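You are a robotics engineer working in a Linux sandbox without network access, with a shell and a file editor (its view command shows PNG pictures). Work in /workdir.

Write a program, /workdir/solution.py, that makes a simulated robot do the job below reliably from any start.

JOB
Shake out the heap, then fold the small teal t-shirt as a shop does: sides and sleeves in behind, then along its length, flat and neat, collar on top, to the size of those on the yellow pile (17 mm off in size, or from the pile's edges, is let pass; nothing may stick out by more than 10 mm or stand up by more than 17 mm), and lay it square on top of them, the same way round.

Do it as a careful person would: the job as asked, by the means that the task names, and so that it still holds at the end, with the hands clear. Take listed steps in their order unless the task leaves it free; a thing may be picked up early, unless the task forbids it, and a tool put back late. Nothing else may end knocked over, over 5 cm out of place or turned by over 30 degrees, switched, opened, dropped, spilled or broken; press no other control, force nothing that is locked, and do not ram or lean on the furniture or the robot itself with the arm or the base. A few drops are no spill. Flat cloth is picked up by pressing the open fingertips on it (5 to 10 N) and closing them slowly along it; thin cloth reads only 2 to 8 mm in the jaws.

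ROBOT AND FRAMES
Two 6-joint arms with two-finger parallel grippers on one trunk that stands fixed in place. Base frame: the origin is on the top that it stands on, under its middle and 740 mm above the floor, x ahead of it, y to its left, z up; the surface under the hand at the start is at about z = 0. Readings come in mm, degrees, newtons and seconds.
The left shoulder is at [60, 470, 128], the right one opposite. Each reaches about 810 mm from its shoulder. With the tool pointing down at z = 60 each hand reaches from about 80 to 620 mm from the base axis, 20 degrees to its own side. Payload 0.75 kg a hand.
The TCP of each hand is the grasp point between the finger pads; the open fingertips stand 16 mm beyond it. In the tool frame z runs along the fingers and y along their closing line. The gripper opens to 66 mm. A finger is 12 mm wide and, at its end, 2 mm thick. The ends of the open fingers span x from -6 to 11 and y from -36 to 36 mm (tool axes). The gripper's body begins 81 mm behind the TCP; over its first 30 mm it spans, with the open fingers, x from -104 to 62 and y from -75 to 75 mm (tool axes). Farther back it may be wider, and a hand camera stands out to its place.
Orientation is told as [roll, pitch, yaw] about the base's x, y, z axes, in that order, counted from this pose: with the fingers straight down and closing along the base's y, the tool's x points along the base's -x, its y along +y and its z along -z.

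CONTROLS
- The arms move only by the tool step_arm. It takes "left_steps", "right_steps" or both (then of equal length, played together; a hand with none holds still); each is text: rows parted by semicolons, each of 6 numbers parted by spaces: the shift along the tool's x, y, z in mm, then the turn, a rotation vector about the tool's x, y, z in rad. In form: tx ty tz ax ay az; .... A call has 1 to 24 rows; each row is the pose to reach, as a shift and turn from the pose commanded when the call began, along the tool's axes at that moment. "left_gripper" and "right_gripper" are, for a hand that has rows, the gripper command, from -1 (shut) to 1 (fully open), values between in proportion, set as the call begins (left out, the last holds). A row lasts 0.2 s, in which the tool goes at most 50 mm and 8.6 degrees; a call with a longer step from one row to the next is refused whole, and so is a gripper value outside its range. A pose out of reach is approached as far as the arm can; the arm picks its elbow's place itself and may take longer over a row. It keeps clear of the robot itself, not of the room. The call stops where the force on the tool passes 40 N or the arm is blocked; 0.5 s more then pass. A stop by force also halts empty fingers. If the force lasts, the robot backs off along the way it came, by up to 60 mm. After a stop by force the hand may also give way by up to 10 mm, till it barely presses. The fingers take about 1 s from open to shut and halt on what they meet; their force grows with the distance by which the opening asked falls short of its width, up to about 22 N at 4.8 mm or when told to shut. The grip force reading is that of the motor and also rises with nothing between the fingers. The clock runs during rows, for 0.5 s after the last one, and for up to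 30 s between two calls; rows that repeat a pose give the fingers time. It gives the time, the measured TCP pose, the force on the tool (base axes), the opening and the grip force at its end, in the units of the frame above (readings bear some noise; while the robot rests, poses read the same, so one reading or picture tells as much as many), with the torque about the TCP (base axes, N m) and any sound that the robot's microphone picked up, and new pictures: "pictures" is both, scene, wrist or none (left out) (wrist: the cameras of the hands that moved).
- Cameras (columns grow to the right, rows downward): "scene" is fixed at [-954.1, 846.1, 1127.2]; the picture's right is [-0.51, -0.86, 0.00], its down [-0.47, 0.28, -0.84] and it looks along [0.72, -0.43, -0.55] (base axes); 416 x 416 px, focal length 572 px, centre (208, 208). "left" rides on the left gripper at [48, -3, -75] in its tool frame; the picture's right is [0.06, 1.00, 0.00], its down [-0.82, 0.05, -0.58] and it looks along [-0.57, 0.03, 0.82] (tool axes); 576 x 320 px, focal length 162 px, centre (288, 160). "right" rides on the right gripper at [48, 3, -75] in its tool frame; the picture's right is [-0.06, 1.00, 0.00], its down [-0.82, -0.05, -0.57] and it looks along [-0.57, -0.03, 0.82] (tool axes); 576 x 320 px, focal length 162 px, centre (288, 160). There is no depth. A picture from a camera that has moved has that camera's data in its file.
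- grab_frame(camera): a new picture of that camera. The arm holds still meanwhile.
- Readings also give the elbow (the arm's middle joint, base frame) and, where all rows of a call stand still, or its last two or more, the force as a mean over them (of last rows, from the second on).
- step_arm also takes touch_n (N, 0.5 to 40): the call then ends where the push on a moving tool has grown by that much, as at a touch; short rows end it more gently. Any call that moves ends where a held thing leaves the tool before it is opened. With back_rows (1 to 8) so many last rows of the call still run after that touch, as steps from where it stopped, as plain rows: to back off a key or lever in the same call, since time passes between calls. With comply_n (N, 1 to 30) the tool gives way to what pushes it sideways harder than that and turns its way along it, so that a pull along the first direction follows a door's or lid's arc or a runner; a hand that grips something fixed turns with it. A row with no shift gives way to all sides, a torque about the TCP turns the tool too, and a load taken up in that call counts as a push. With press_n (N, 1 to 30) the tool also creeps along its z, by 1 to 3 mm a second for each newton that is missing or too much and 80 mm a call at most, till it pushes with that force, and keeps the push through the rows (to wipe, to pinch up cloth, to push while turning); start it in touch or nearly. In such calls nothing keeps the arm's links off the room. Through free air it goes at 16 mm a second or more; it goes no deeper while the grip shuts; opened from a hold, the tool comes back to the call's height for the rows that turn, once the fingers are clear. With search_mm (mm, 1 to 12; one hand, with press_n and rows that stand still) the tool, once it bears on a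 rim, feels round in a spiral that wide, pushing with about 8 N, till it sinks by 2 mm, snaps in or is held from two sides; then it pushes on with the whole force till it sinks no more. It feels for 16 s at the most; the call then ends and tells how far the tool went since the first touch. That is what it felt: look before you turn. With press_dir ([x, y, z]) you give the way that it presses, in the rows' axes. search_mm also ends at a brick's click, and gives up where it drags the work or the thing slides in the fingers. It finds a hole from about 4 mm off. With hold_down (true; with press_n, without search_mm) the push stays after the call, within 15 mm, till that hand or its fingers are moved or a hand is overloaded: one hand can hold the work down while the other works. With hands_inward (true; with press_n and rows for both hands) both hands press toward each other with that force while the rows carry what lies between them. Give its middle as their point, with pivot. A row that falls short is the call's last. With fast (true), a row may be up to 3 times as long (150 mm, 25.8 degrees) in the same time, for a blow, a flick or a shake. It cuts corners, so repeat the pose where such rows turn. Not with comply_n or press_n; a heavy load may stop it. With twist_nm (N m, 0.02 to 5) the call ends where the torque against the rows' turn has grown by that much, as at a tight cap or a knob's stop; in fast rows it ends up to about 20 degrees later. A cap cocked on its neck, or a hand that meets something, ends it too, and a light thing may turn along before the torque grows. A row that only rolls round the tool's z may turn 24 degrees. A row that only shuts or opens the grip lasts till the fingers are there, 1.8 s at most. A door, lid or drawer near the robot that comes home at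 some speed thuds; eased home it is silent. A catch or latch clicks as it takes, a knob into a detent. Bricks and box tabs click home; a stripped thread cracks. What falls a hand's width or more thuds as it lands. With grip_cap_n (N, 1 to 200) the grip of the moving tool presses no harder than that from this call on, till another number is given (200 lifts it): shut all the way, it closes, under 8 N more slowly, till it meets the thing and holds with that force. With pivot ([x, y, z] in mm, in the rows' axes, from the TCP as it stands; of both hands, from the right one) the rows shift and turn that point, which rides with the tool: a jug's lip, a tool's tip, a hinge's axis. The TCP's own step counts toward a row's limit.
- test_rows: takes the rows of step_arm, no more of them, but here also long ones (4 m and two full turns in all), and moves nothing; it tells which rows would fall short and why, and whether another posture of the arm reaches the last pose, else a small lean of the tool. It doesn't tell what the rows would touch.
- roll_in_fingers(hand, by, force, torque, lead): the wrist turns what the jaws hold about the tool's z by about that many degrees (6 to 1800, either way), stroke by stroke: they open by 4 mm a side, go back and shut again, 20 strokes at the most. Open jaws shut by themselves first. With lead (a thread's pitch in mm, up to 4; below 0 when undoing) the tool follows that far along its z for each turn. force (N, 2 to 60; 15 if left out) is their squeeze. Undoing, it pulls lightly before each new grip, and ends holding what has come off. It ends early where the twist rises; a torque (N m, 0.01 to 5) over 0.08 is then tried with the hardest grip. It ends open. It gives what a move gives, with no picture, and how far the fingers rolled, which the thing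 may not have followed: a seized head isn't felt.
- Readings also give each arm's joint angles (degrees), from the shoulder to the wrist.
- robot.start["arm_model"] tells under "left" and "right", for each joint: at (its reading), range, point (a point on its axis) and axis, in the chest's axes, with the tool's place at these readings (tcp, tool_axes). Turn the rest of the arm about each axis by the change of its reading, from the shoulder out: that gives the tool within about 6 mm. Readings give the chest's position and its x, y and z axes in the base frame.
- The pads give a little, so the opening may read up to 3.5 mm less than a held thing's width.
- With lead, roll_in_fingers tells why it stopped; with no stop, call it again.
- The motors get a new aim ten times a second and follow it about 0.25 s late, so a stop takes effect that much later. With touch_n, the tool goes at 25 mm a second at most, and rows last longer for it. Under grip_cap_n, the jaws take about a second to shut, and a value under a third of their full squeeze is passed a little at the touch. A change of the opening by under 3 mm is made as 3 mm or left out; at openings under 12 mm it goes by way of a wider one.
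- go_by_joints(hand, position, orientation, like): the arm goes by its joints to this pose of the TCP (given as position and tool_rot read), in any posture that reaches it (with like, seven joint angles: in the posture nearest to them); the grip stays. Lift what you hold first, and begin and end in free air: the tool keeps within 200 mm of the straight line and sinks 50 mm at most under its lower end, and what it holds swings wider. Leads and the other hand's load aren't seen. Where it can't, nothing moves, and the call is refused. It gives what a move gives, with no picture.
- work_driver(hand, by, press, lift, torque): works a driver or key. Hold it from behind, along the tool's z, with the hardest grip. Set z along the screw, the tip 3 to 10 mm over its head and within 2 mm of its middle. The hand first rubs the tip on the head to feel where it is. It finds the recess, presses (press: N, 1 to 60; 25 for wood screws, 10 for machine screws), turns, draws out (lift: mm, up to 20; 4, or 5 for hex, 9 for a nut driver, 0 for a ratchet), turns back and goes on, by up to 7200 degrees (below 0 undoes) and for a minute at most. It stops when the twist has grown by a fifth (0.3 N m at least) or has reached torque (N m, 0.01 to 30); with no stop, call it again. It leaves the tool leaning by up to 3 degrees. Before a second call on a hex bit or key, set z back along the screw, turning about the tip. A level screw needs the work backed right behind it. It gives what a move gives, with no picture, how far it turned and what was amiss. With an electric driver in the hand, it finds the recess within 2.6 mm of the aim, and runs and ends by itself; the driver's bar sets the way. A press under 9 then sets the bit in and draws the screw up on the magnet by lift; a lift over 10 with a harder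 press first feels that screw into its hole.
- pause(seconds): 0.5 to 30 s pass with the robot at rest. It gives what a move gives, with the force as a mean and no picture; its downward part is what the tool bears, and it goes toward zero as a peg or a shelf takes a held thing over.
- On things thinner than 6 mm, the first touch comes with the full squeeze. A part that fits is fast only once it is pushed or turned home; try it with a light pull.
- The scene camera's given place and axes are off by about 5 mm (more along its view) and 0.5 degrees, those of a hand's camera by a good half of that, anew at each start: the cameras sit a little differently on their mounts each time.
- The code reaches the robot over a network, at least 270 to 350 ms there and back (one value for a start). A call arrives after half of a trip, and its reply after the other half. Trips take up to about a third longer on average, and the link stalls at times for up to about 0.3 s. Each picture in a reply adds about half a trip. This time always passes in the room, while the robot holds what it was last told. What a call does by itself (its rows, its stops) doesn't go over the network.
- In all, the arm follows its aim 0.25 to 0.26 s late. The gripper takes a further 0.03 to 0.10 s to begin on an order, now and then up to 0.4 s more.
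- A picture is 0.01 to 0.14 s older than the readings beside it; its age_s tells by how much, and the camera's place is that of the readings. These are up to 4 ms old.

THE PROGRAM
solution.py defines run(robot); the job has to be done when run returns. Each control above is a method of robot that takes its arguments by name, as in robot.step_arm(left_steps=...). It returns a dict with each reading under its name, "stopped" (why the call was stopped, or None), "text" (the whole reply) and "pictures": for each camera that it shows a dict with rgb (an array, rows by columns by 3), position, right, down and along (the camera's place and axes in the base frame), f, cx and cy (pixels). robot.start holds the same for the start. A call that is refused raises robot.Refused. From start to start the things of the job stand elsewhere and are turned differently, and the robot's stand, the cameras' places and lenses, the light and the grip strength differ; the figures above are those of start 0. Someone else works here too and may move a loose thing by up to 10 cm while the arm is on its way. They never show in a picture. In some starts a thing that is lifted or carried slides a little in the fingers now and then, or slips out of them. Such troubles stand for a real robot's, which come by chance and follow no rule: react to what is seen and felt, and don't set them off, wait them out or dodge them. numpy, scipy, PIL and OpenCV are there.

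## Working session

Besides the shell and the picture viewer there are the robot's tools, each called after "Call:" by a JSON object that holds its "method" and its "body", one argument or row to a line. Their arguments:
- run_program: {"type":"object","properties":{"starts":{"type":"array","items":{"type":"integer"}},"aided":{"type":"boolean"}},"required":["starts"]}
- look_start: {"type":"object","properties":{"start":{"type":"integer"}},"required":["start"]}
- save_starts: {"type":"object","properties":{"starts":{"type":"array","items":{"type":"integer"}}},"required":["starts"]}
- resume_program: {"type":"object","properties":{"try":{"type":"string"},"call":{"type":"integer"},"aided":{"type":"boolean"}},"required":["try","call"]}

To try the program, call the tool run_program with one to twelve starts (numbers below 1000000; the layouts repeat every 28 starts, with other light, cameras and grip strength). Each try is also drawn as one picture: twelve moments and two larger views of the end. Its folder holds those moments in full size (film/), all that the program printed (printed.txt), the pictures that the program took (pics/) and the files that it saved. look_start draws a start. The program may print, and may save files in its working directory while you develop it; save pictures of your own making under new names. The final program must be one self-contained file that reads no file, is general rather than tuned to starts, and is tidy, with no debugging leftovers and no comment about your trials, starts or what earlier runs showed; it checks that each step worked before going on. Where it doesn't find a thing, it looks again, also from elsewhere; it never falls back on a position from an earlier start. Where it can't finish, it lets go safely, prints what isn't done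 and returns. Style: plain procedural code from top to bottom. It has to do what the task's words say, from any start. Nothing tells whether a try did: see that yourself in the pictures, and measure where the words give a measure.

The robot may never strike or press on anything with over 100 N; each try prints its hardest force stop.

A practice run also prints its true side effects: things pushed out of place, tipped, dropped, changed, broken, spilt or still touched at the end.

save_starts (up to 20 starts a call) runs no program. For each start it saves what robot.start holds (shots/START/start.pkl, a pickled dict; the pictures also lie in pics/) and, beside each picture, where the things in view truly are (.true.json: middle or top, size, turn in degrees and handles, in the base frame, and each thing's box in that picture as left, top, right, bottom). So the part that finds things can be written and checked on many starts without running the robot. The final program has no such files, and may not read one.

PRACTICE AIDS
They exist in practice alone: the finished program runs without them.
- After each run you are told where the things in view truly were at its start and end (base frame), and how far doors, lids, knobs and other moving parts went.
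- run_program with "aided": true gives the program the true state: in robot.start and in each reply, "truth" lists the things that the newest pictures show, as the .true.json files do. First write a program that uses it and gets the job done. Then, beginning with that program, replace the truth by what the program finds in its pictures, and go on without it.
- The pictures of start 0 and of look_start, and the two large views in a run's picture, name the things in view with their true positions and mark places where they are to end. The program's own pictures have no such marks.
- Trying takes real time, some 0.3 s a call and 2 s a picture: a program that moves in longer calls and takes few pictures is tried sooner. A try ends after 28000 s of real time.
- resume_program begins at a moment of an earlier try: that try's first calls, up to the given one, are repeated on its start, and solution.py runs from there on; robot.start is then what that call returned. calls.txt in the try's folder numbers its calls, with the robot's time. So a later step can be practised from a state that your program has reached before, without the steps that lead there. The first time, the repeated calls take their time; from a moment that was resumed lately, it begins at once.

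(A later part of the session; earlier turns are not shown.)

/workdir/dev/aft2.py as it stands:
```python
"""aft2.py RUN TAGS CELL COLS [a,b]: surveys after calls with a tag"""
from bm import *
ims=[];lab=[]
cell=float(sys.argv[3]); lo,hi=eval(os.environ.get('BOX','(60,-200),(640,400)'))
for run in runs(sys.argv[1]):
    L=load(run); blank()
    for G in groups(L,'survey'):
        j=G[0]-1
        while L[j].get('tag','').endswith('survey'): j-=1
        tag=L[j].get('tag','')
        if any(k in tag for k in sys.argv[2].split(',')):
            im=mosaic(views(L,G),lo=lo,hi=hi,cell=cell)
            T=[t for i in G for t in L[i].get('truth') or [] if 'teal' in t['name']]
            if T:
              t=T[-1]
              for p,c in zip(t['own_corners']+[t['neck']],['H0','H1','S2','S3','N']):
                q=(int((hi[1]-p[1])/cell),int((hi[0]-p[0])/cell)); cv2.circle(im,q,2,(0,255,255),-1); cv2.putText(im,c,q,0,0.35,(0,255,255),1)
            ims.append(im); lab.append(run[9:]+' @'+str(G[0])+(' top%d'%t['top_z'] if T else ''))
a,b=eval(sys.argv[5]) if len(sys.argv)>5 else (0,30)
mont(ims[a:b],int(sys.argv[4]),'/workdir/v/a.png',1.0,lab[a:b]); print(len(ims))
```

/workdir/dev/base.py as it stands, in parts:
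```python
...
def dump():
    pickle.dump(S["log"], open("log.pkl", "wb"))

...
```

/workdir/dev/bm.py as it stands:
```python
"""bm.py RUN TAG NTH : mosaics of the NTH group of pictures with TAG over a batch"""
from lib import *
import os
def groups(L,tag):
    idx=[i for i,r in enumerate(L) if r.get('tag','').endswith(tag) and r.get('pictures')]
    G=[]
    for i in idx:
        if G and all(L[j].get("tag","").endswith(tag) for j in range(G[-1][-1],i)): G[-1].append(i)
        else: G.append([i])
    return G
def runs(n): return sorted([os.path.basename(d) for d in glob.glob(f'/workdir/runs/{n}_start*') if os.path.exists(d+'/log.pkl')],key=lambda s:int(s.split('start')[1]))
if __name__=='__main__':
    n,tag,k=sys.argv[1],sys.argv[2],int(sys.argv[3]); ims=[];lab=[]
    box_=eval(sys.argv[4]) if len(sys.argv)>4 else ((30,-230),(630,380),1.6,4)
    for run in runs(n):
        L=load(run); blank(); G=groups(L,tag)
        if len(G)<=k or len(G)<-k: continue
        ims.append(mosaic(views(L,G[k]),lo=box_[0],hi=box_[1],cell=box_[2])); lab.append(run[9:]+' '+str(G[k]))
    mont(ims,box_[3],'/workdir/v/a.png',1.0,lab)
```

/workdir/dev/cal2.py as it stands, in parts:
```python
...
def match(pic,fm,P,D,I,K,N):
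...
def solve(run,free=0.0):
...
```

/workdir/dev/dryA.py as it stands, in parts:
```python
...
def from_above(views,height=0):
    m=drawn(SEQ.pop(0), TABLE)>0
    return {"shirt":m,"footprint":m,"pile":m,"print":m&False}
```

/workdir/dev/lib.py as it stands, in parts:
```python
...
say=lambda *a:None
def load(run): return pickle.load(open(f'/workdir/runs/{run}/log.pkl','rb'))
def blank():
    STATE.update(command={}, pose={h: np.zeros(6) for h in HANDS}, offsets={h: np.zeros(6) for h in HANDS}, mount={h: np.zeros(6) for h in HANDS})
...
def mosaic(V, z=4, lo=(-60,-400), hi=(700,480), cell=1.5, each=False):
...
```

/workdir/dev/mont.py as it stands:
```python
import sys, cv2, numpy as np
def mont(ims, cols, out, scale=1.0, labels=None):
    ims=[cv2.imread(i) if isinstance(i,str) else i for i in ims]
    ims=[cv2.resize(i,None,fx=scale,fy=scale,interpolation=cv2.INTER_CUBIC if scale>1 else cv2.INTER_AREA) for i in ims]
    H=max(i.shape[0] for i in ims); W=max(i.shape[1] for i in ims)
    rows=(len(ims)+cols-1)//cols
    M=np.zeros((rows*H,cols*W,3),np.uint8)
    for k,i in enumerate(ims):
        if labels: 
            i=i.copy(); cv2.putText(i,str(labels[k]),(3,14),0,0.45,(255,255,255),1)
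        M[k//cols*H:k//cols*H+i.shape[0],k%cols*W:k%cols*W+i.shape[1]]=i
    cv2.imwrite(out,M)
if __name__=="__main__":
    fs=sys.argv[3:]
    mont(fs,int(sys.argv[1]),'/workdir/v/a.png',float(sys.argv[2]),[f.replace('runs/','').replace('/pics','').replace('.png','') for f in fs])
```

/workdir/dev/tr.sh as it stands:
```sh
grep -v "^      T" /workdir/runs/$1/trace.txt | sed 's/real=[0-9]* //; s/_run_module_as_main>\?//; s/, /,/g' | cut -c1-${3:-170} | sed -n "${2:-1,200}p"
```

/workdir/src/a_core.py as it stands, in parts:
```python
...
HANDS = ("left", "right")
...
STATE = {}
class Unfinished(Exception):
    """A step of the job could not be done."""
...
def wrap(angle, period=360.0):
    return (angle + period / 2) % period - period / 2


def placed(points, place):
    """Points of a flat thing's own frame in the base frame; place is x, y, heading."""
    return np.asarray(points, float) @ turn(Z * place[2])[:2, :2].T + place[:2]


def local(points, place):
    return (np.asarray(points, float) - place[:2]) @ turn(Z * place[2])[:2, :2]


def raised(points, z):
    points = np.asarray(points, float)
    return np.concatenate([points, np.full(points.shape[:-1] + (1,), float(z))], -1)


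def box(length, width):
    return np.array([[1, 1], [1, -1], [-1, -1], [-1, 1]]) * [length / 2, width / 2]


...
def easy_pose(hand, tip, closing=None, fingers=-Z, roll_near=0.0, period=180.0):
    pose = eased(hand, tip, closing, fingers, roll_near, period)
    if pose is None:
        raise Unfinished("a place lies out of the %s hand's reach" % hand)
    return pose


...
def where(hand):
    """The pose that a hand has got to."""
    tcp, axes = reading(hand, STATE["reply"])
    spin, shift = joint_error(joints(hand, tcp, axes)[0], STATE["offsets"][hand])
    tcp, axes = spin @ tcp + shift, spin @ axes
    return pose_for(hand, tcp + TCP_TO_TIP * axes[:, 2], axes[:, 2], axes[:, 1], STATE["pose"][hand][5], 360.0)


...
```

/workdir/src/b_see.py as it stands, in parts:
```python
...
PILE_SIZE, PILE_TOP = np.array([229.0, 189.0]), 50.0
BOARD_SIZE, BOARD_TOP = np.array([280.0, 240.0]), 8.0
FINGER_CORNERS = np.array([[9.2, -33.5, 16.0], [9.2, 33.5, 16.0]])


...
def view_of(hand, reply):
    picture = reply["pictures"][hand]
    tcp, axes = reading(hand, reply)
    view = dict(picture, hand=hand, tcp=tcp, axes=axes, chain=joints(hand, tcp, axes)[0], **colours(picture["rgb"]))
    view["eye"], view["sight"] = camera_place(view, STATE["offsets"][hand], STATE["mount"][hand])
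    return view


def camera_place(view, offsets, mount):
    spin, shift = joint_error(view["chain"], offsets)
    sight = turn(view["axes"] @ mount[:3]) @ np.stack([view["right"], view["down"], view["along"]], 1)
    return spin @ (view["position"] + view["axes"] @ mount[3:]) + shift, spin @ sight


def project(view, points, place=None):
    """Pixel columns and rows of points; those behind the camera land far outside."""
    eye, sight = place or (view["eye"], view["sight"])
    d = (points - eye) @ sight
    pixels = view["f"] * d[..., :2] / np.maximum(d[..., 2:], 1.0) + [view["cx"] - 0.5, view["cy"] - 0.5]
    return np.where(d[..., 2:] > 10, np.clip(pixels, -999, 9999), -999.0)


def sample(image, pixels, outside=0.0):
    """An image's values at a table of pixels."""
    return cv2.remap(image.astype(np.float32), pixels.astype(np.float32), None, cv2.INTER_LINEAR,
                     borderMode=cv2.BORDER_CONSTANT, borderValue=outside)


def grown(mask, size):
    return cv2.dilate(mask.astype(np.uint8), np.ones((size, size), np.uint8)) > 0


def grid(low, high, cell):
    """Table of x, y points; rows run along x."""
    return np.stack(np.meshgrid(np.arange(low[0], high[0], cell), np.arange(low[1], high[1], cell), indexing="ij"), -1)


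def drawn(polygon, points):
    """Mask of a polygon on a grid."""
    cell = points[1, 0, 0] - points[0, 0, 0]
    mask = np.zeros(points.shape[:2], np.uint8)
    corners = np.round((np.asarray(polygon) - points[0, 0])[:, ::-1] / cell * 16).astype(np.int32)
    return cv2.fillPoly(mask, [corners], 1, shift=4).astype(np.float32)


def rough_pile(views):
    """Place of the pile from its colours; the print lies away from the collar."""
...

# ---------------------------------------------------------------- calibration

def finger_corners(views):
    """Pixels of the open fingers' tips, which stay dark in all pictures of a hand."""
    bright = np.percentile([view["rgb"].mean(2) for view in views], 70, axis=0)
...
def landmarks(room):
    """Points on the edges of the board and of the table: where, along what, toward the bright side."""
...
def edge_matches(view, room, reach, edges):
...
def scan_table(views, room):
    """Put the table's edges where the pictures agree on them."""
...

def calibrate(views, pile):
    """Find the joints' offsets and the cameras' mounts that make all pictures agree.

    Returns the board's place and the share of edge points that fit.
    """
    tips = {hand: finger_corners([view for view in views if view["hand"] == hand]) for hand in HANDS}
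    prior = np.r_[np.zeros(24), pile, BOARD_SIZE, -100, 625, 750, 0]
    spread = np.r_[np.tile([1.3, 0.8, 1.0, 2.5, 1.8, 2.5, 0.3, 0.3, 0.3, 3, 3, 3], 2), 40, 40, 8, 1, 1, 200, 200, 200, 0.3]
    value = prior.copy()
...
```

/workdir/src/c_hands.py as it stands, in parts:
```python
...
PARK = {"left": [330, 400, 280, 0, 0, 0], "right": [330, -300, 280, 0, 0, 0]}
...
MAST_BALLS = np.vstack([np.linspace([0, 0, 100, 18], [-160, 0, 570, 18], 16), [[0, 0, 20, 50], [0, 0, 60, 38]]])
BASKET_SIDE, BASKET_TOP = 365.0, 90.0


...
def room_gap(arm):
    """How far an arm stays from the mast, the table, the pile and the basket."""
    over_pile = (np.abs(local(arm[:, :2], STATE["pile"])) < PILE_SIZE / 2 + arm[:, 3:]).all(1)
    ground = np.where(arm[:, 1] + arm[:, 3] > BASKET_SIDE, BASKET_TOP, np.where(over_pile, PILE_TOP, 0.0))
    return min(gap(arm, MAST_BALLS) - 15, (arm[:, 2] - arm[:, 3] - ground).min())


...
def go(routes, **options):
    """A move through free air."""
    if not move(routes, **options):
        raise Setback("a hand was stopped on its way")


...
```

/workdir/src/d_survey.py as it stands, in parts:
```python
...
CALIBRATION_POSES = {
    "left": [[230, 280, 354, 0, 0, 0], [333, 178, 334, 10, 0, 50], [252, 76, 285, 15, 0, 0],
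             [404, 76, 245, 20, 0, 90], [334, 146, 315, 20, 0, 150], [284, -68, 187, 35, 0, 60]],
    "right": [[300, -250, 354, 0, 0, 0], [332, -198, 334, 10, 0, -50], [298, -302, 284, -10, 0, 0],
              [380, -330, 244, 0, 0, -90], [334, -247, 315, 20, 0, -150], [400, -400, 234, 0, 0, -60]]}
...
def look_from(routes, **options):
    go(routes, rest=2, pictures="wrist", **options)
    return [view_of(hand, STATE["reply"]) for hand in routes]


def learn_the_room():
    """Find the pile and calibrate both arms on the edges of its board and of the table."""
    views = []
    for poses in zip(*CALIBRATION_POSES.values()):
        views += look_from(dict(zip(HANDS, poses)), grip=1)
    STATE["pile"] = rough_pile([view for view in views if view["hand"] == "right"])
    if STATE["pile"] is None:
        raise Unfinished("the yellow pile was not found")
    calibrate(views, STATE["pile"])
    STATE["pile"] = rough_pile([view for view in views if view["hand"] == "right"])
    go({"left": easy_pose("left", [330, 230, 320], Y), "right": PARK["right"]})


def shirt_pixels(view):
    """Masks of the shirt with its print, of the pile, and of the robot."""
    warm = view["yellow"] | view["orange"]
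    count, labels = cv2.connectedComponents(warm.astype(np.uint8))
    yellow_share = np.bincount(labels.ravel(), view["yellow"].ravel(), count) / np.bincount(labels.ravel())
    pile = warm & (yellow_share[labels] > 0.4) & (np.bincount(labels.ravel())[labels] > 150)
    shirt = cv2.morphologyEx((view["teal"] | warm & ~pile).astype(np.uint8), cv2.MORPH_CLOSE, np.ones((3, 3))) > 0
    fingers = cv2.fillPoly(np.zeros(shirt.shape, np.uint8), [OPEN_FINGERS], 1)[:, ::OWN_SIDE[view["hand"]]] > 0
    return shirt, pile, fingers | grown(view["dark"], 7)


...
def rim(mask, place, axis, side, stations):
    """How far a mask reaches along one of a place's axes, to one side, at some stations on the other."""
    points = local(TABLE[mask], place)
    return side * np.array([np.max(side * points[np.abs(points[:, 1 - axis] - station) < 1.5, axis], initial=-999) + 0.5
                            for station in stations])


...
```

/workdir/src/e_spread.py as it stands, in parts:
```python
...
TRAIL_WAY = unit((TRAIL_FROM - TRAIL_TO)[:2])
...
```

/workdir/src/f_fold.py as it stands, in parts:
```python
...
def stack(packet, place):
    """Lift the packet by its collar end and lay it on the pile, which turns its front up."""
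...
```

View /workdir/v/a.png

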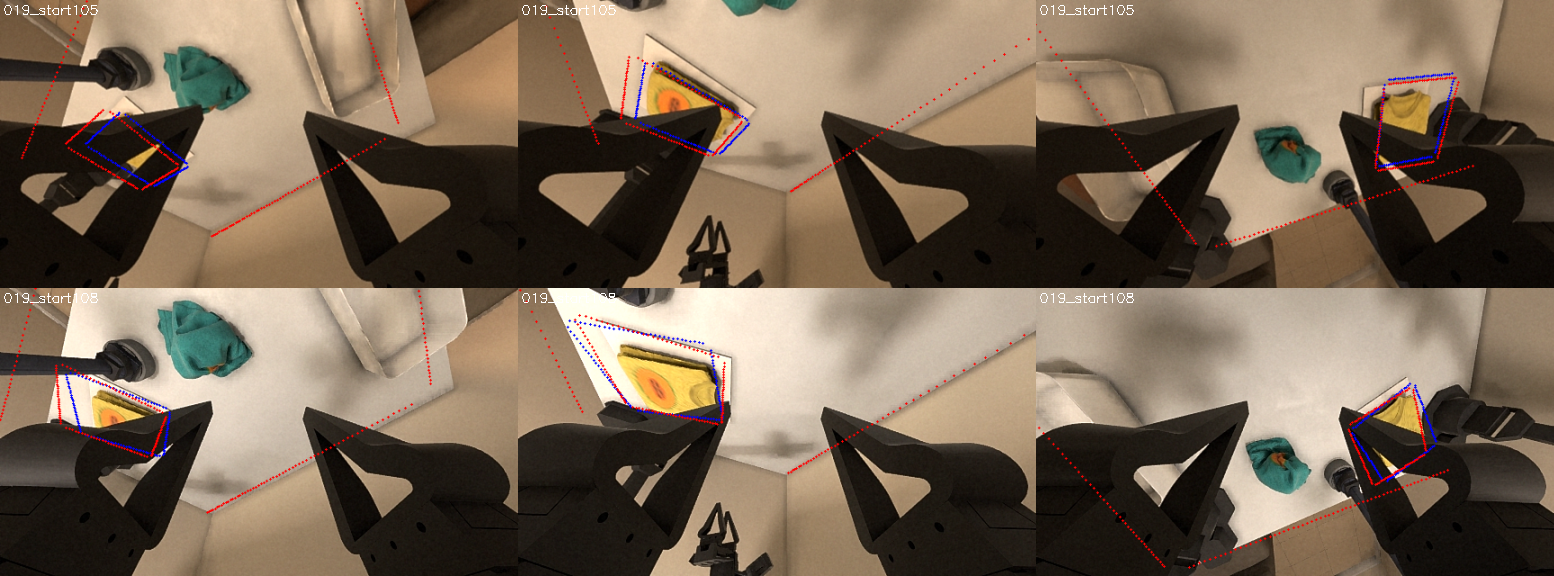

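```bash
cd /workdir; python - <<'E'
p='/workdir/src/b_see.py'; s=open(p).read()
a=s.index("def calibrate(views, pile):")
s=s[:a]+'''def on_plane(view, pixels, height, place=None):
    """Where the rays through some pixels meet a level plane."""
    eye, sight = place or (view["eye"], view["sight"])
    rays = raised((pixels - [view["cx"] - 0.5, view["cy"] - 0.5]) / view["f"], 1.0) @ sight.T
    return (eye + rays * (height - eye[2]) / np.minimum(rays[:, 2:], -0.01))[:, :2]


def pile_rim(view, pile):
    """Some pixels on the rim of the yellow pile."""
    yellow = cv2.morphologyEx(view["yellow"].astype(np.uint8), cv2.MORPH_OPEN, np.ones((3, 3))) > 0
    pixels = np.argwhere(yellow & grown(~yellow & ~view["orange"], 3))[::6, ::-1]
    return pixels[np.linalg.norm(on_plane(view, pixels, 35) - pile[:2], axis=1) < 260]


def calibrate(views, pile):
    """Find the joints' offsets and the cameras' mounts that make all pictures agree. Tells whether they do.

    First the yellow cloth is brought within the pile's outline, then the edges are matched ever more closely.
    """
    tips = {hand: finger_corners([view for view in views if view["hand"] == hand]) for hand in HANDS}
    rims = [pile_rim(view, pile) for view in views]
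    prior = np.r_[np.zeros(24), pile, BOARD_SIZE, -100, 625, 750, 0]
    spread = np.r_[np.tile([1.3, 0.8, 1.0, 2.5, 1.8, 2.5, 0.3, 0.3, 0.3, 3, 3, 3], 2), 40, 40, 8, 1, 1, 200, 200, 200, 0.3]
    value = prior.copy()

    def place_of(view, value):
        mine = value[12 * HANDS.index(view["hand"]):][:12]
        return camera_place(view, mine[:6], mine[6:])

    def misfit(value, matches):
        if matches:
            points = landmarks(value[24:])[0]
            parts = [((project(view, points[index], place_of(view, value)) - pixels) * normal).sum(1)
                     for view, (index, pixels, normal) in zip(views, matches)]
        else:
            spots = np.vstack([on_plane(view, pixels, 35, place_of(view, value)) for view, pixels in zip(views, rims)])
            parts = [np.maximum(np.abs(local(spots, value[24:27])) - PILE_SIZE / 2 + 8, 0).ravel()]
        for k, hand in enumerate(HANDS):
            view = next(view for view in views if view["hand"] == hand)
            place = camera_place(view, np.zeros(6), value[12 * k + 6:12 * k + 12])
            parts.append((project(view, view["tcp"] + FINGER_CORNERS @ view["axes"].T, place) - tips[hand]).ravel())
        return np.concatenate(parts)

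    for stage, reach in enumerate((90, 40, 14, 8, 14, 8, 5, 3, 2.5)):
        if stage == 4:
            scan_table(views, value[24:])
        matches = [edge_matches(view, value[24:], reach, 4 if stage < 4 else 7) for view in views if stage > 1]
        for _ in range(3):
            error = misfit(value, matches)
            slope = np.stack([(misfit(value + 1e-3 * spread * e, matches) - error) * 1e3 for e in np.eye(len(value))], 1)
            weight = 1 / (1 + (5 * error / reach) ** 2) / np.clip(reach / 2, 1.5, 10) ** 2
            weight[-8:] = 2 / (1 + (error[-8:] / 4) ** 2)
            value -= spread * np.linalg.solve(slope.T @ (slope * weight[:, None]) + np.eye(len(value)),
                                              slope.T @ (weight * error) + (value - prior) / spread)
        for view in views:
            view["eye"], view["sight"] = place_of(view, value)
    for k, hand in enumerate(HANDS):
        STATE["offsets"][hand], STATE["mount"][hand] = value[12 * k:12 * k + 6], value[12 * k + 6:12 * k + 12]
    STATE["room"] = value[24:]
    owners = np.repeat([view["hand"] for view in views], [len(match[0]) for match in matches])
    STATE["fit"] = [np.sum(np.abs(error[:-8][owners == hand]) < 1) / len(views) * 2 for hand in HANDS]
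    return min(STATE["fit"]) > 45
'''
open(p,'w').write(s)
E
cd dev; cat > calchk.py <<'E'
from bm import *
import time
for run in sum([runs(n) for n in sys.argv[1].split(',')],[]):
    if len(sys.argv)>2 and run[9:] not in sys.argv[2].split(','): continue
    L=load(run); blank()
    idx=[i for i,r in enumerate(L) if 'learn_the_room' in r.get('tag','') and r.get('pictures')]
    V=[view_of(h,L[i]) for i in idx for h in L[i]['pictures']]
    pile=rough_pile([v for v in V if v['hand']=='right'])
    t=time.time(); ok=calibrate(V,pile); b=STATE['room'][:3]; t=time.time()-t
    T={t['name']:t for r in L[:12] for t in r.get('truth') or []}
    bd=T['right ironing board']
    z={h:[] for h in HANDS}
    for r in L:
        if 'pinch' in r.get('tag','') and r.get('args',{}).get('press_n') and any(k.endswith('gripper') for k in r['args']):
            STATE['reply']=r
            for h in HANDS:
                if h+'_steps' in r['args']: z[h].append(where(h)[2])
    print(run[1:3],run[9:],ok,'board',(b-np.r_[bd['centre'][:2],bd['yaw']+90]).round().astype(int).tolist(),'fit',np.round(STATE['fit']).astype(int).tolist(),'z',[int(np.median(z[h])) for h in HANDS if z[h]],'d',np.round([np.abs(STATE['offsets'][h]-L[-1]['offsets'][h]).max() for h in HANDS],1).tolist(),'%.0fs'%t)
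E
(python calchk.py 019 > /tmp/o1.txt & python calchk.py 015 > /tmp/o2.txt; wait); cat /tmp/o1.txt /tmp/o2.txt
```

```text
19 100 True board [-1, -1, 0] fit [91, 108] z [6, 3] d [0.0, 0.0] 7s
19 101 True board [-4, -2, 0] fit [89, 104] z [5, 7] d [0.0, 0.0] 4s
19 102 True board [4, 0, 0] fit [96, 115] z [3, 2] d [0.0, 0.0] 5s
19 103 True board [-3, 0, 0] fit [97, 135] z [5, 4] d [0.0, 0.0] 6s
19 104 True board [1, -1, 0] fit [100, 110] z [5, 3] d [0.0, 0.0] 5s
19 105 True board [4, 0, 0] fit [94, 108] z [8, 15] d [4.3, 0.4] 5s
19 106 True board [1, -1, 0] fit [90, 116] z [8, 6] d [0.0, 0.0] 5s
19 107 True board [6, 1, 0] fit [92, 119] z [8, 4] d [0.0, 0.0] 5s
19 108 True board [-1, -3, -1] fit [84, 106] z [6, 5] d [4.7, 0.5] 5s
19 109 True board [-3, -4, 0] fit [90, 116] z [7, 6] d [0.0, 0.0] 5s
19 110 True board [0, 1, -1] fit [94, 116] z [4, 5] d [0.0, 0.0] 6s
19 111 True board [-5, 0, 0] fit [91, 118] z [5, 5] d [0.0, 0.0] 5s
15 0 True board [0, 1, 0] fit [95, 116] z [3, 5] d [0.0, 0.0] 6s
15 1 True board [3, 1, 0] fit [87, 116] z [5, 7] d [0.0, 0.0] 6s
15 2 True board [6, -2, 0] fit [91, 107] z [3, 9] d [0.0, 0.0] 5s
15 3 True board [3, -2, 0] fit [93, 117] z [5, 7] d [0.0, 0.1] 4s
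15 9 True board [-5, 0, -1] fit [95, 119] z [3, 4] d [0.0, 0.0] 5s
15 10 True board [-6, 0, 0] fit [96, 119] z [3, 5] d [0.0, 0.0] 5s
15 13 True board [-5, 1, 0] fit [101, 128] z [2, 3] d [0.0, 0.0] 5s
15 15 True board [3, 2, 0] fit [88, 106] z [4, 4] d [0.0, 0.1] 6s
15 16 True board [-3, 0, 0] fit [94, 112] z [5, 7] d [0.0, 0.0] 5s
15 19 True board [-3, 1, -1] fit [98, 138] z [4, 4] d [0.0, 0.0] 6s
15 20 True board [0, -1, 0] fit [96, 118] z [3, 3] d [0.0, 0.0] 7s
15 24 True board [-1, -3, -1] fit [82, 99] z [7, 9] d [0.0, 0.0] 5s
```

```bash
cd /workdir; python - <<'E'
p='/workdir/src/b_see.py'; s=open(p).read()
s=s.replace('''BOARD_SIZE, BOARD_TOP = np.array([280.0, 240.0]), 8.0
''','''BOARD_SIZE, BOARD_TOP = np.array([280.0, 240.0]), 8.0
BASKET_SIZE, BASKET_TOP = np.array([300.0, 146.0]), 90.0
''')
s=s.replace('''

# ---------------------------------------------------------------- calibration
''','''

def find_basket(views):
    """Place of the basket: where the pictures agree on the edges of its rim."""
    points, patch = grid((60, 260), (680, 720), 3.0), grid((-180, -180), (181, 181), 3.0)
    edges = 0.0
    for view in views:
        shade = np.log(cv2.GaussianBlur(view["rgb"].astype(np.float32).mean(2), (0, 0), 0.8) + 8)
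        steep = np.minimum(np.hypot(*np.gradient(shade)), 0.04)
        edges = edges + sample(np.where(grown(view["dark"] | view["teal"], 9), 0.008, steep), project(view, raised(points, BASKET_TOP)), 0.008)
    best, place = -np.inf, None
    for angle in range(-40, 41, 2):
        outer, rim_out, rim_in = (drawn(placed(box(*BASKET_SIZE + grow), np.array([0.0, 0.0, angle])), patch) for grow in (24, 2, -10))
        score = cv2.filter2D(edges, -1, rim_out - rim_in - 0.3 * (outer - rim_out))
        if score.max() > best:
            best, place = score.max(), np.r_[points.reshape(-1, 2)[score.argmax()], angle]
    return place


# ---------------------------------------------------------------- calibration
''')
open(p,'w').write(s)
E
cd dev; cat > /tmp/bk.py <<'E'
import sys; sys.path.insert(0,'/workdir/dev')
from bm import *
out=[]
for run in runs('019')+runs('015'):
    L=load(run); blank()
    idx=[i for i,r in enumerate(L) if 'learn_the_room' in r.get('tag','') and r.get('pictures')]
    STATE['offsets'],STATE['mount']=L[-1]['offsets'],L[-1]['mount']
    V=[view_of(h,L[i]) for i in idx for h in L[i]['pictures']]
    if run[9:] in('105','108'):
        blank(); V=[view_of(h,L[i]) for i in idx for h in L[i]['pictures']]; calibrate(V,rough_pile([v for v in V if v['hand']=='right']))
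    b=find_basket([v for v in V if v['hand']=='left'])
    T=[t for r in L[:12] for t in r.get('truth') or [] if 'basket' in t['name']][0]
    out.append(np.r_[b[:2]-T['centre'][:2],wrap(b[2]-T['yaw'],180)].astype(int).tolist())
print(out)
E
python /tmp/bk.py
```

```text
Traceback (most recent call last):
  File "/tmp/bk.py", line 12, in <module>
    T=[t for r in L[:12] for t in r.get('truth') or [] if 'basket' in t['name']][0]
      ~~~~~~~~~~~~~~~~~~~~~~~~~~~~~~~~~~~~~~~~~~~~~~~~~~~~~~~~~~~~~~~~~~~~~~~~~~^^^
IndexError: list index out of range
```

```bash
cd /workdir/dev; sed -i "s/T=\[t for r in L\[:12\] for t in r.get('truth') or \[\] if 'basket' in t\['name'\]\]\[0\]/T=([t for r in L for t in r.get('truth') or [] if 'basket' in t['name']]+[{'centre':[0,0],'yaw':0}])[0]/" /tmp/bk.py; python /tmp/bk.py
```

```text
[[2, -8, 6], [-11, -38, -7], [-5, -48, -2], [2, 1, 1], [4, -8, 7], [5, 3, -1], [-2, -50, -11], [-7, -45, -10], [6, -34, -19], [0, 2, -2], [-6, -40, -12], [-16, -48, -17], [1, 1, -2], [-6, -37, -13], [11, -6, 10], [-4, -44, -13], [-86, 35, 19], [3, -4, 2], [1, 3, -1], [-1, -20, -18], [-1, -8, 6], [2, 1, 1], [1, -8, 7], [3, -37, -19]]
```

```bash
cd /workdir/dev; cat > /tmp/bk2.py <<'E'
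import sys; sys.path.insert(0,'/workdir/dev')
from bm import *
ims=[];lab=[]
for run in ('019_start101','019_start111'):
    L=load(run); blank()
    idx=[i for i,r in enumerate(L[:12]) if r.get('pictures') and i]
    STATE['offsets'],STATE['mount']=L[-1]['offsets'],L[-1]['mount']
    V=[view_of('left',L[i]) for i in idx]
    V=[V[k] for k in (0,1,4,6,7,8)]
    ims+=mosaic(V,90,(120,280),(620,680),2.0,True); lab+=['']*len(V)
mont([(im*0.75).astype(np.uint8) for im in ims],6,'/workdir/v/a.png',1.0,lab)
E
python /tmp/bk2.py
```

```text
(no output)
```

View /workdir/v/a.png

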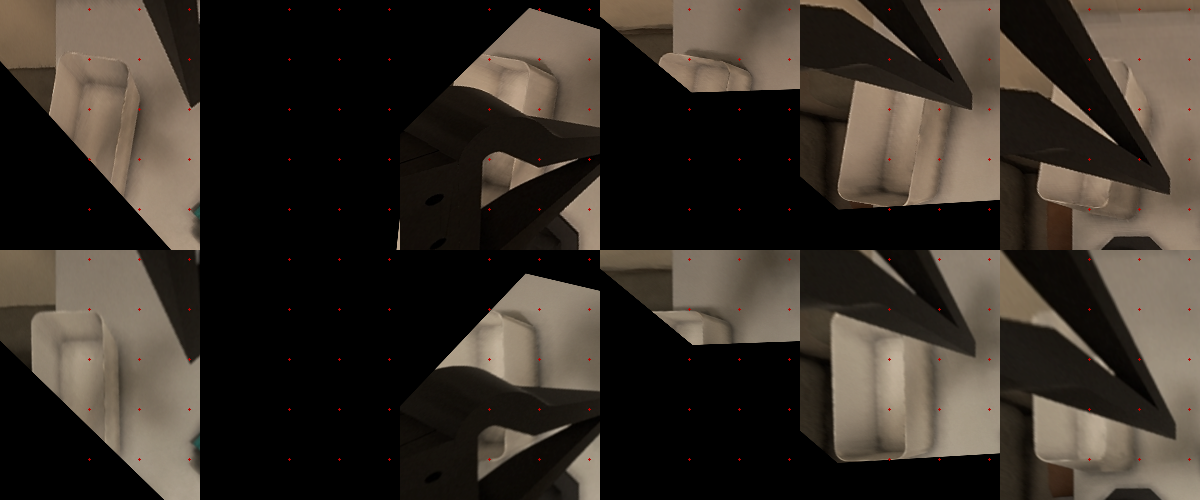

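```bash
cd /workdir/dev; cat > /tmp/bk.py <<'E'
import sys; sys.path.insert(0,'/workdir/dev')
from bm import *
import os
if not os.path.exists('/tmp/bk.pkl'):
    D=[]
    for run in runs('019')+runs('015'):
        L=load(run); blank()
        T=[t for r in L for t in r.get('truth') or [] if 'basket' in t['name']]
        if not T: continue
        idx=[i for i,r in enumerate(L) if 'learn_the_room' in r.get('tag','') and r.get('pictures')]
        STATE['offsets'],STATE['mount']=dict(L[-1]['offsets']),dict(L[-1]['mount'])
        if run[9:] in('105','108'):
            blank(); V=[view_of(h,L[i]) for i in idx for h in L[i]['pictures']]; calibrate(V,rough_pile([v for v in V if v['hand']=='right']))
        V=[view_of('left',L[i]) for i in [0]+idx+groups(L,'survey')[0]]
        D.append((np.r_[T[0]['centre'][:2],wrap(T[0]['yaw'],180)],V))
    pickle.dump(D,open('/tmp/bk.pkl','wb'))
D=pickle.load(open('/tmp/bk.pkl','rb'))
def maps(view):
    shade=np.log(view["rgb"].astype(np.float32).mean(2)+8)
    fine,wide=(cv2.GaussianBlur(shade,(0,0),s) for s in (0.8,3.0))
    free=~grown(view["dark"] | view["teal"], 11)
    return np.minimum(np.hypot(*np.gradient(fine)),0.04)*free, np.clip(fine-wide,-0.08,0.08)*free
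ys=np.arange(-100,-30,4); prof=np.zeros((3,len(ys)))
for b,V in D:
    for v in V:
        st,rg=maps(v)
        for k,(m,z) in enumerate(((st,90),(rg,90),(rg,0))):
            prof[k]+=sample(m,project(v,raised(placed(np.stack(np.meshgrid(np.arange(-110,111,5.),ys),-1),b),z))).mean(1)
print(ys); print((prof*100).round().astype(int))
def find(views):
    points, patch = grid((60, 260), (680, 720), 3.0), grid((-180, -180), (181, 181), 3.0)
    rim_=foot=0
    for v in views:
        st,rg=maps(v)
        rim_=rim_+sample(rg+0.5*st,project(v,raised(points,90))); foot=foot-sample(rg,project(v,raised(points,0)))
    best=-9
    for angle in range(-40,41,2):
        here=np.array([0,0,angle*1.0])
        s=cv2.filter2D(rim_,-1,drawn(placed(box(*BASKET_SIZE+2),here),patch)-drawn(placed(box(*BASKET_SIZE-10),here),patch))+cv2.filter2D(foot,-1,drawn(placed(box(240,6)-[0,FOOT],here),patch))
        if s.max()>best: best,place=s.max(),np.r_[points.reshape(-1,2)[s.argmax()],angle]
    return place
FOOT=-ys[prof[2].argmin()]
for sel in ([1,2,3,4,5,6],[0,1,2,3,4,5,6],list(range(1,10))):
    print([(find([V[k] for k in sel])-b).astype(int).tolist() for b,V in D])
E
python /tmp/bk.py
```

```text
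[-100  -96  -92  -88  -84  -80  -76  -72  -68  -64  -60  -56  -52  -48  -44  -40  -36  -32]
[[ 176  163  155  136  132  117  147  239  248  163  149  133  122  114  115  112  110  116]
 [  26   16    4  -14   29   68  132  185 -100 -172  -54   14   47   39   47   45   33   35]
 [  42   67   92   97   49 -130 -372 -395  -41   50   62  106  126   87   40   27   34   38]]
[[-1, -2, 0], [-5, 1, -1], [7, 0, 0], [-1, -2, 1], [-2, 1, 1], [2, -3, -1], [4, -2, 1], [2, 0, 2], [3, -7, -1], [-3, -4, 2], [-3, -1, 0], [-10, -3, 1], [-5, -2, 0], [0, -1, 1], [-1, 0, 0], [-1, 1, 1], [184, -7, 3], [0, -4, 0], [-2, -3, 1], [-1, -2, 0], [-4, -2, 0], [-4, -2, 1], [-5, -2, 1], [3, -4, -1]]
[[-1, -5, 0], [-5, -2, -1], [4, 0, 0], [-1, -2, 1], [-2, -2, 1], [2, -3, -1], [4, -2, 1], [2, 0, 2], [6, -7, -1], [-3, -4, 0], [0, -1, 0], [-10, -3, 1], [-5, -2, 0], [0, -1, 1], [2, 0, 0], [-1, 1, -1], [184, -4, 3], [3, -4, 0], [-2, -3, 1], [-1, -2, 0], [-1, -2, 0], [-4, -2, 1], [-2, -2, 1], [3, -7, -1]]
[[-4, -2, 0], [-5, 1, -1], [7, 0, 0], [-1, 1, -1], [-2, 1, 1], [2, -3, -1], [4, -2, 1], [-1, 3, 0], [3, -7, -1], [-3, -4, 0], [18, -1, 0], [-10, 0, 1], [-2, -2, 0], [0, -1, 1], [-1, 0, 0], [-1, 4, -1], [184, -7, 3], [0, -4, 0], [1, -3, -1], [-1, -2, 0], [-4, -2, 0], [-1, -2, -1], [-2, -2, 1], [3, -4, -1]]
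```

```bash
cd /workdir; python - <<'E'
p='/workdir/src/b_see.py'; s=open(p).read()
a=s.index("def find_basket"); b=s.index("# ---------------------------------------------------------------- calibration")
s=s[:a]+'''def find_basket(views):
    """Place of the basket, from its bright rim and the dark line at its foot."""
    points, patch = grid((60, 260), (680, 720), 3.0), grid((-180, -180), (181, 181), 3.0)
    bright, dark = 0.0, 0.0
    for view in views:
        fine, wide = (cv2.GaussianBlur(np.log(view["rgb"].astype(np.float32).mean(2) + 8), (0, 0), blur) for blur in (0.8, 3))
        free = ~grown(view["dark"] | view["teal"], 11)
        ridges, edges = np.clip(fine - wide, -0.08, 0.08) * free, np.minimum(np.hypot(*np.gradient(fine)), 0.04) * free
        bright = bright + sample(ridges + edges / 2, project(view, raised(points, BASKET_TOP)))
        dark = dark - sample(ridges, project(view, raised(points, 0)))
    best, place = -np.inf, None
    for angle in range(-40, 41, 2):
        outer, inner, foot = (drawn(placed(shape, np.array([0.0, 0.0, angle])), patch) for shape in
                              (box(*BASKET_SIZE + 2), box(*BASKET_SIZE - 10), box(240, 6) - [0, BASKET_SIZE[1] / 2]))
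        score = cv2.filter2D(bright, -1, outer - inner) + cv2.filter2D(dark, -1, foot)
        if score.max() > best:
            best, place = score.max(), np.r_[points.reshape(-1, 2)[score.argmax()], angle]
    return place


'''+s[b:]
open(p,'w').write(s)
p='/workdir/src/c_hands.py'; s=open(p).read()
s=s.replace("BASKET_SIDE, BASKET_TOP = 365.0, 90.0\n","")
s=s.replace('''    ground = np.where(arm[:, 1] + arm[:, 3] > BASKET_SIDE, BASKET_TOP, np.where(over_pile, PILE_TOP, 0.0))''','''    over_basket = local(arm[:, :2], STATE["basket"])[:, 1] + arm[:, 3] > -BASKET_SIZE[1] / 2 - 15
    ground = np.where(over_basket, BASKET_TOP, np.where(over_pile, PILE_TOP, 0.0))''')
open(p,'w').write(s)
p='/workdir/src/d_survey.py'; s=open(p).read()
a=s.index("def learn_the_room"); b=s.index("def shirt_pixels")
s=s[:a]+'''def learn_the_room():
    """Find the pile and the basket, and calibrate both arms on the edges of the pile's board and of the table."""
    views = []
    for shift in ([0, 0, 0], [-30, 20, 25], [30, 10, -15]):
        for poses in zip(*CALIBRATION_POSES.values()):
            views += look_from({hand: pose + np.r_[shift, 0, 0, 0] for hand, pose in zip(HANDS, poses)}, grip=1)
        left, right = ([view for view in views if view["hand"] == hand] for hand in HANDS)
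        pile = rough_pile(right)
        if pile is not None and calibrate(views, pile):
            STATE["pile"], STATE["basket"] = rough_pile(right), find_basket(left)
            return go({"left": easy_pose("left", [330, 230, 320], Y), "right": PARK["right"]})
    raise Unfinished("the yellow pile and its board were not found")


'''+s[b:]
open(p,'w').write(s)
p='/workdir/src/b_see.py'; s=open(p).read()
a=s.index('''    for k, hand in enumerate(HANDS):
        STATE["offsets"][hand]''')
s=s[:a]+'''    owners = np.repeat([view["hand"] for view in views], [len(match[0]) for match in matches])
    if min(np.sum(np.abs(error[:-8][owners == hand]) < 1) for hand in HANDS) < 24 * len(views):
        for view in views:
            view["eye"], view["sight"] = place_of(view, prior)
        return False
    for k, hand in enumerate(HANDS):
        STATE["offsets"][hand], STATE["mount"][hand] = value[12 * k:12 * k + 6], value[12 * k + 6:12 * k + 12]
    say("room", value[24:])
    return True
'''
open(p,'w').write(s)
E
ls runs/018_start1 | head; grep -rl "def find_hem" . 2>/dev/null | head -5
cd dev; cat > /tmp/st.py <<'E'
import sys; sys.path.insert(0,'/workdir/dev')
from bm import *
from collections import Counter
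names=['H0','H1','S2','S3','N']
def tr(L,i):
    for r in L[i:i+3]:
        for t in r.get('truth') or []:
            if 'teal' in t['name']: return t
C=Counter(); first=[]
for run in runs('019'):
    if run[9:] in('105','108'): continue
    L=load(run); blank(); STATE['offsets']=L[-1]['offsets']; seq=[]
    for i,r in enumerate(L):
        tag=r.get('tag','')
        if 'hang_and_trail' in tag and r.get('pictures') and not L[i+1].get('pictures'):
            t=tr(L,i)
            if t is None: continue
            P=np.array(t['own_corners']+[t['neck']]); STATE['reply']=r; w=where('left')[:3]
            d=np.linalg.norm(P-w,axis=1); e=(P[:,:2]-w[:2])@TRAIL_WAY
            seq.append(f"{names[d.argmin()]}{d.min():.0f}>{names[e.argmax()]}")
        if 'open_out>let_go' in tag and 'right_steps' in r['args'] and L[i+1].get('tag','').endswith('survey'): seq.append('|')
    print(run[9:],' '.join(seq))
E
python /tmp/st.py
```

```text
calls.txt
film
film.png
log.pkl
pics
printed.txt
solution.py
trace.txt
./runs/015_start0/solution.py
./runs/015_start13/solution.py
./runs/015_start15/solution.py
./runs/015_start20/solution.py
./runs/015_start2/solution.py
100 S327>S2 S24>H0 | S213>S3 S331>S2 | S327>S2 S28>H0 | S217>S3 S313>H1 |
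101 S26>S3 S324>H1 | N13>H0 H032>S2 S2155>H0 H032>S2 S219>H0 | S26>S3 S317>S2 | S338>S2 S24>S3 | S26>H0 H012>S2 |Traceback (most recent call last):
  File "/tmp/st.py", line 21, in <module>
    if 'open_out>let_go' in tag and 'right_steps' in r['args'] and L[i+1].get('tag','').endswith('survey'): seq.append('|')
                                                                   ~^^^^^
IndexError: list index out of range
```

```bash
cd /workdir/dev; sed -i "s/and L\[i+1\].get('tag','').endswith('survey'): seq/and 'right_gripper' not in r['args']: seq/" /tmp/st.py; python /tmp/st.py; sed -n '/^def find_hem/,/^def fitted_box/p' ../runs/018_start1/solution.py
```

```text
100 S327>S2 S24>H0 | S213>S3 S331>S2 | S327>S2 S28>H0 | S217>S3 S313>H1 |
101 S26>S3 S324>H1 | N13>H0 H032>S2 S2155>H0 H032>S2 S219>H0 | S26>S3 S317>S2 | S338>S2 S24>S3 | S26>H0 H012>S2 |
102 S27>H0 H07>S2 | H021>S2 S243>H0 | S225>S3 H088>S2 S276>H0 H07>N | H05>S2 N77>H0 | N85>H0 H028>S2 | H020>S2 S257>H0 | S236>H0 H012>N | H013>N S274>S3 H062>S2 S26>S3 | S214>S3 S39>H1 |
103 S24>H0 H07>N | H021>S2 N30>H0 | N27>H0 H024>S2 | H035>S2 S212>S3 | S24>S3 S37>H1 |
104 S26>S3 S314>S2 | S323>S2 S27>H0 | S216>S3 S317>S2 | S316>S2 S214>S3 | S221>S3 S324>S2 | S34>S2 S26>H0 | S218>S3 S35>S2 |
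106 S321>S2 S220>H0 | S25>H0 S322>H1 | S310>H1 H122>N | H129>N N84>H1 | N105>H1 H117>S3 | H18>S3 S32>S2 S210>H0 | S22>S3 S320>H1 |
107 S326>S2 S26>H0 | S27>S3 S310>S2 | S318>H1 H142>S3 | H1111>S3 S316>S2 S28>H0 | S213>S3 S342>H1 H15>N |
109 S336>S2 S231>S3 | S214>S3 S37>H1 | H029>S2 S216>S3 | S219>H0 H028>N | H050>N N23>H0 H143>N N18>H0 H081>N | H087>S2 S212>H0 | S24>H0 H029>S2 | H013>S2 N79>H0 |
110 S320>S2 S217>S3 | S213>S3 S314>H1 | S316>H1 H122>S3 | H110>S3 S313>S2 | S314>H1 H111>S3 | H17>S3 S33>S2 | S313>S2 S25>H0 | H023>S2 S210>S3 S34>H1 |
111 S26>H0 S314>S2 | S321>S2 S213>H0 | S210>S3 H028>S2 | H039>S2 S217>H0 H019>S2 S264>H0 S313>S2 | N96>H0 H011>S2 | H014>S2 S211>S3 | S215>S3 S311>H1 |
def find_hem(shirt):
    """The middle of the hem with the way to the collar, and its two corners; None unless it lies flat."""
    patch, best, place = grid((-252, -252), (253, 253), 3 * CELL), 0.8, None
    for angle in range(0, 360, 4):
        def region(start, end, half):
            return drawn(placed(box(end - start, 2 * half) + [(start + end) / 2, 0], np.array([0, 0, angle])), patch)
        inside = region(8, 160, HALF_WIDTH - 8)
        around = region(-30, 160, HALF_WIDTH + 30) * (1 - region(-8, 170, HALF_WIDTH + 8))
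        score = cv2.filter2D(shirt[::3, ::3].astype(np.float32), -1, inside / inside.sum() - around / around.sum(),
                             borderType=cv2.BORDER_CONSTANT)
        if score.max() > best:
            best, place = score.max(), np.r_[TABLE[::3, ::3].reshape(-1, 2)[score.argmax()], angle]
    if place is None:
        return None
    across, along = np.arange(-125.0, 126, 5), np.arange(20.0, 161, 5)
    slope, offset, uneven = fitted_line(across, rim(shirt, place, 0, -1, across))
    sides = [fitted_line(along, rim(shirt, place, 1, side, along)) for side in (1, -1)]
    if uneven > 10 or max(side[2] for side in sides) > 10 or abs(sides[0][1] - sides[1][1] - 2 * HALF_WIDTH) > 25:
        return None
    corners = placed([[offset + slope * side[1], side[1]] for side in sides], place)
    return np.r_[corners.mean(0), heading(corners[0] - corners[1]) - 90], corners


def find_collar(shirt, hem):
    """The middle between the collar's two points; None unless collar and shoulders lie flat."""
    across = np.arange(-110.0, 111, 4)
    shape = np.interp(np.abs(across), [0, 25, 42, 50, 128], [-14, -12, -6, 0, -28])
    fits = [(fitted_line(across, rim(shirt, hem, 0, 1, across + shift) - shape), shift) for shift in range(-60, 61, 2)]
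    (_, length, uneven), shift = min(fits, key=lambda fit: fit[0][2])
    say("collar", length, uneven, shift)
    return placed([length, shift], hem) if uneven < 12 and abs(length - SHIRT_LENGTH) < 25 else None


def fitted_box(mask, place):
```

```bash
cd /workdir/dev; python ev.py 015 | cut -c1-330 | grep SWAP; BOX="(90,-200),(640,380)" python aft2.py 019 "turn_in>let_go,fold_length>let_go" 1.5 4; cd ..; dev/tr.sh 019_start100 '/READY/,/strip/' 150 | grep -v "survey\|pinch"
```

```text
start0 1044s |OPEN@11 L475 collar 348 7 -12 pr0 ps18 |SWAP@46 collar 426 4 4 pr0 READY [576,65,-179] 426 |SIDES@66 <run_path>.Setback: the fingers caught no cloth 
start1 1906s |OPEN@11 L456 collar 339 7 -26 pr0 ps18 |SWAP@46 collar 430 4 4 pr0 READY [561,59,172] 430 |SIDES@66 gap@99 505 6 310 strip [373,81,172] [425,176] |LEN@109 |STACK@121 pile [98,-221,7] [206,173] packet [266,96,172] [211,174] gap@132 3 34 144 laid [106,-227,20] [233,194]
start9 1679s |OPEN@11 L460 collar 341 8 -60 pr0 ps34 |SWAP@46 collar 387 6 34 pr0 ps0 collar 389 6 28 pr0 !fingers caught no cloth |OPEN@95 L432 !fingers caught no cloth <run_path>.Unfinished: the shirt would not lie flat 
start15 1738s |OPEN@11 L456 collar 324 8 -50 pr0 ps33 |SWAP@46 collar 404 6 -14 pr0 READY [564,54,167] 405 |SIDES@66 strip [379,86,166] [403,193] |LEN@107 |STACK@119 pile [78,-213,-2] [207,174] packet [284,113,170] [208,195] STOP@126:pinch:(left hand): the force on the tool passed its STOP@130:stack:(left hand): the held thing l
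start19 2162s |OPEN@11 L465 collar 352 7 -60 pr4 ps24 |SWAP@46 collar 397 6 -2 pr0 !fingers caught no cloth |OPEN@79 L378 L452 |OPEN@120 L439 <run_path>.Unfinished: the shirt would not lie flat 
start20 1999s |OPEN@11 L468 collar 336 7 -42 pr0 !fingers caught no cloth |OPEN@50 L485 collar 329 7 12 pr0 gap@80 29 44 -4 ps25 |SWAP@85 gap@86 66 50 1 |OPEN@105 L444 !fingers caught no cloth <run_path>.Unfinished: the shirt would not lie flat 
4
READY [146.2,141.4,-19.9] order -1
[228] fold_sides>turn_in t=599.3 l:[255,133,19,0,1,-105] F[1,0,2] o2.3 g33 r:[530,-25,11,21,0,63] F[-9,-8,5] o1.7 g33 
[229] fold_sides>turn_in>let_go t=601.2 l:[255,134,18,0,1,-106] F[0,-1,3] o24.3 g0 r:[530,-23,12,21,-1,63] F[2,1,3] o23.6 g0 
[230] fold_sides>turn_in>let_go t=602.9 l:[248,143,137,-1,1,-106] F[1,-1,-3] o24.3 g0 r:[534,-17,120,31,-1,63] F[9,9,0] o23.8 g0 
crease [-77,-79,-78,-76,-78,-77,-83,-89,-91,-87]
[238] fold_sides>turn_in t=621.1 l:[562,62,11,21,0,-18] F[-8,7,5] o2.1 g33 
[239] fold_sides>turn_in>let_go t=623.5 l:[560,59,12,21,0,-17] F[-3,1,1] o23.9 g0 
[240] fold_sides>turn_in>let_go t=625.2 l:[557,55,115,28,0,-18] F[2,-1,-4] o24.1 g0 
crease [128,191,235,211,153,149,148,146,141,134]
[248] fold_sides>turn_in t=645.9 l:[261,104,15,0,1,24] F[-2,5,2] o2.3 g33 
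[249] fold_sides>turn_in>let_go t=647.8 l:[261,104,15,0,1,24] F[0,-1,1] o24.1 g0 
[250] fold_sides>turn_in>let_go t=649.5 l:[252,102,134,-1,1,23] F[1,-1,-4] o24.1 g0 
crease [91,100,103,105,105,108,129,144,145,153]
strip [362.9,80.7,-15.7] [433.2,215.0]
```

View /workdir/v/a.png

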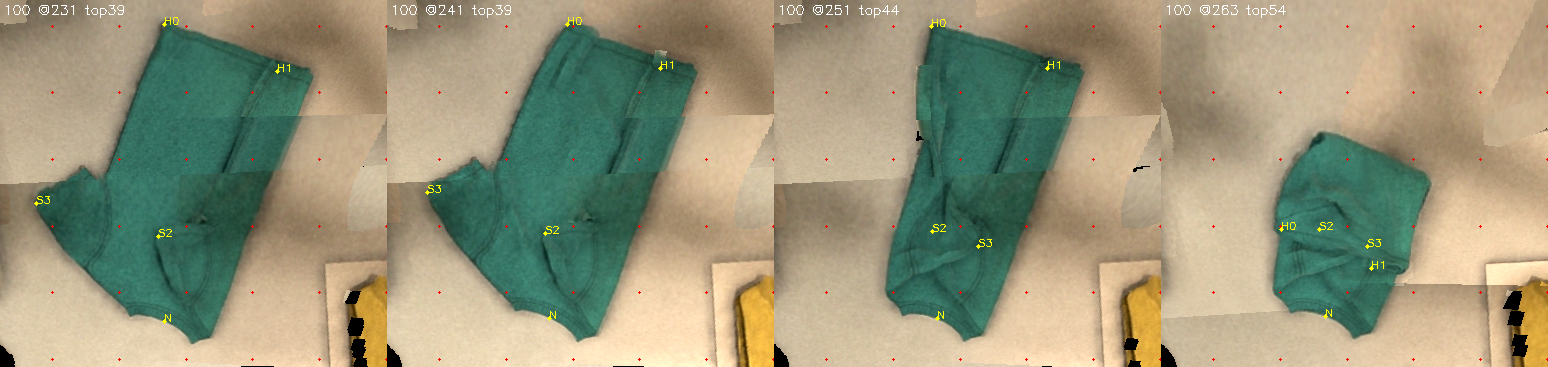

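```bash
cd /workdir/dev; BOX="(60,-200),(640,380)" python aft2.py 015 "lay_by_hem>let_go" 2.2 6; cat > /tmp/sh.py <<'E'
import sys; sys.path.insert(0,'/workdir/dev')
import lib
from bm import *
R=[]
lib.say=lambda *a:R.append(a)
D=[]
for run in runs('015')+runs('019'):
    if run[9:] in('105','108'): continue
    L=load(run); blank()
    for G in groups(L,'survey'):
        j=G[0]-1
        while L[j].get('tag','').endswith('survey'): j-=1
        T=[t for i in G for t in L[i].get('truth') or [] if 'teal' in t['name']]
        if not T or len(G)<3: continue
        s=from_above(views(L,G)); D.append((run,G[0],L[j].get('tag',''),s,T[-1]))
pickle.dump(D,open('/workdir/dev/sights.pkl','wb')); print(len(D))
E
python /tmp/sh.py
```

```text
8
145
```

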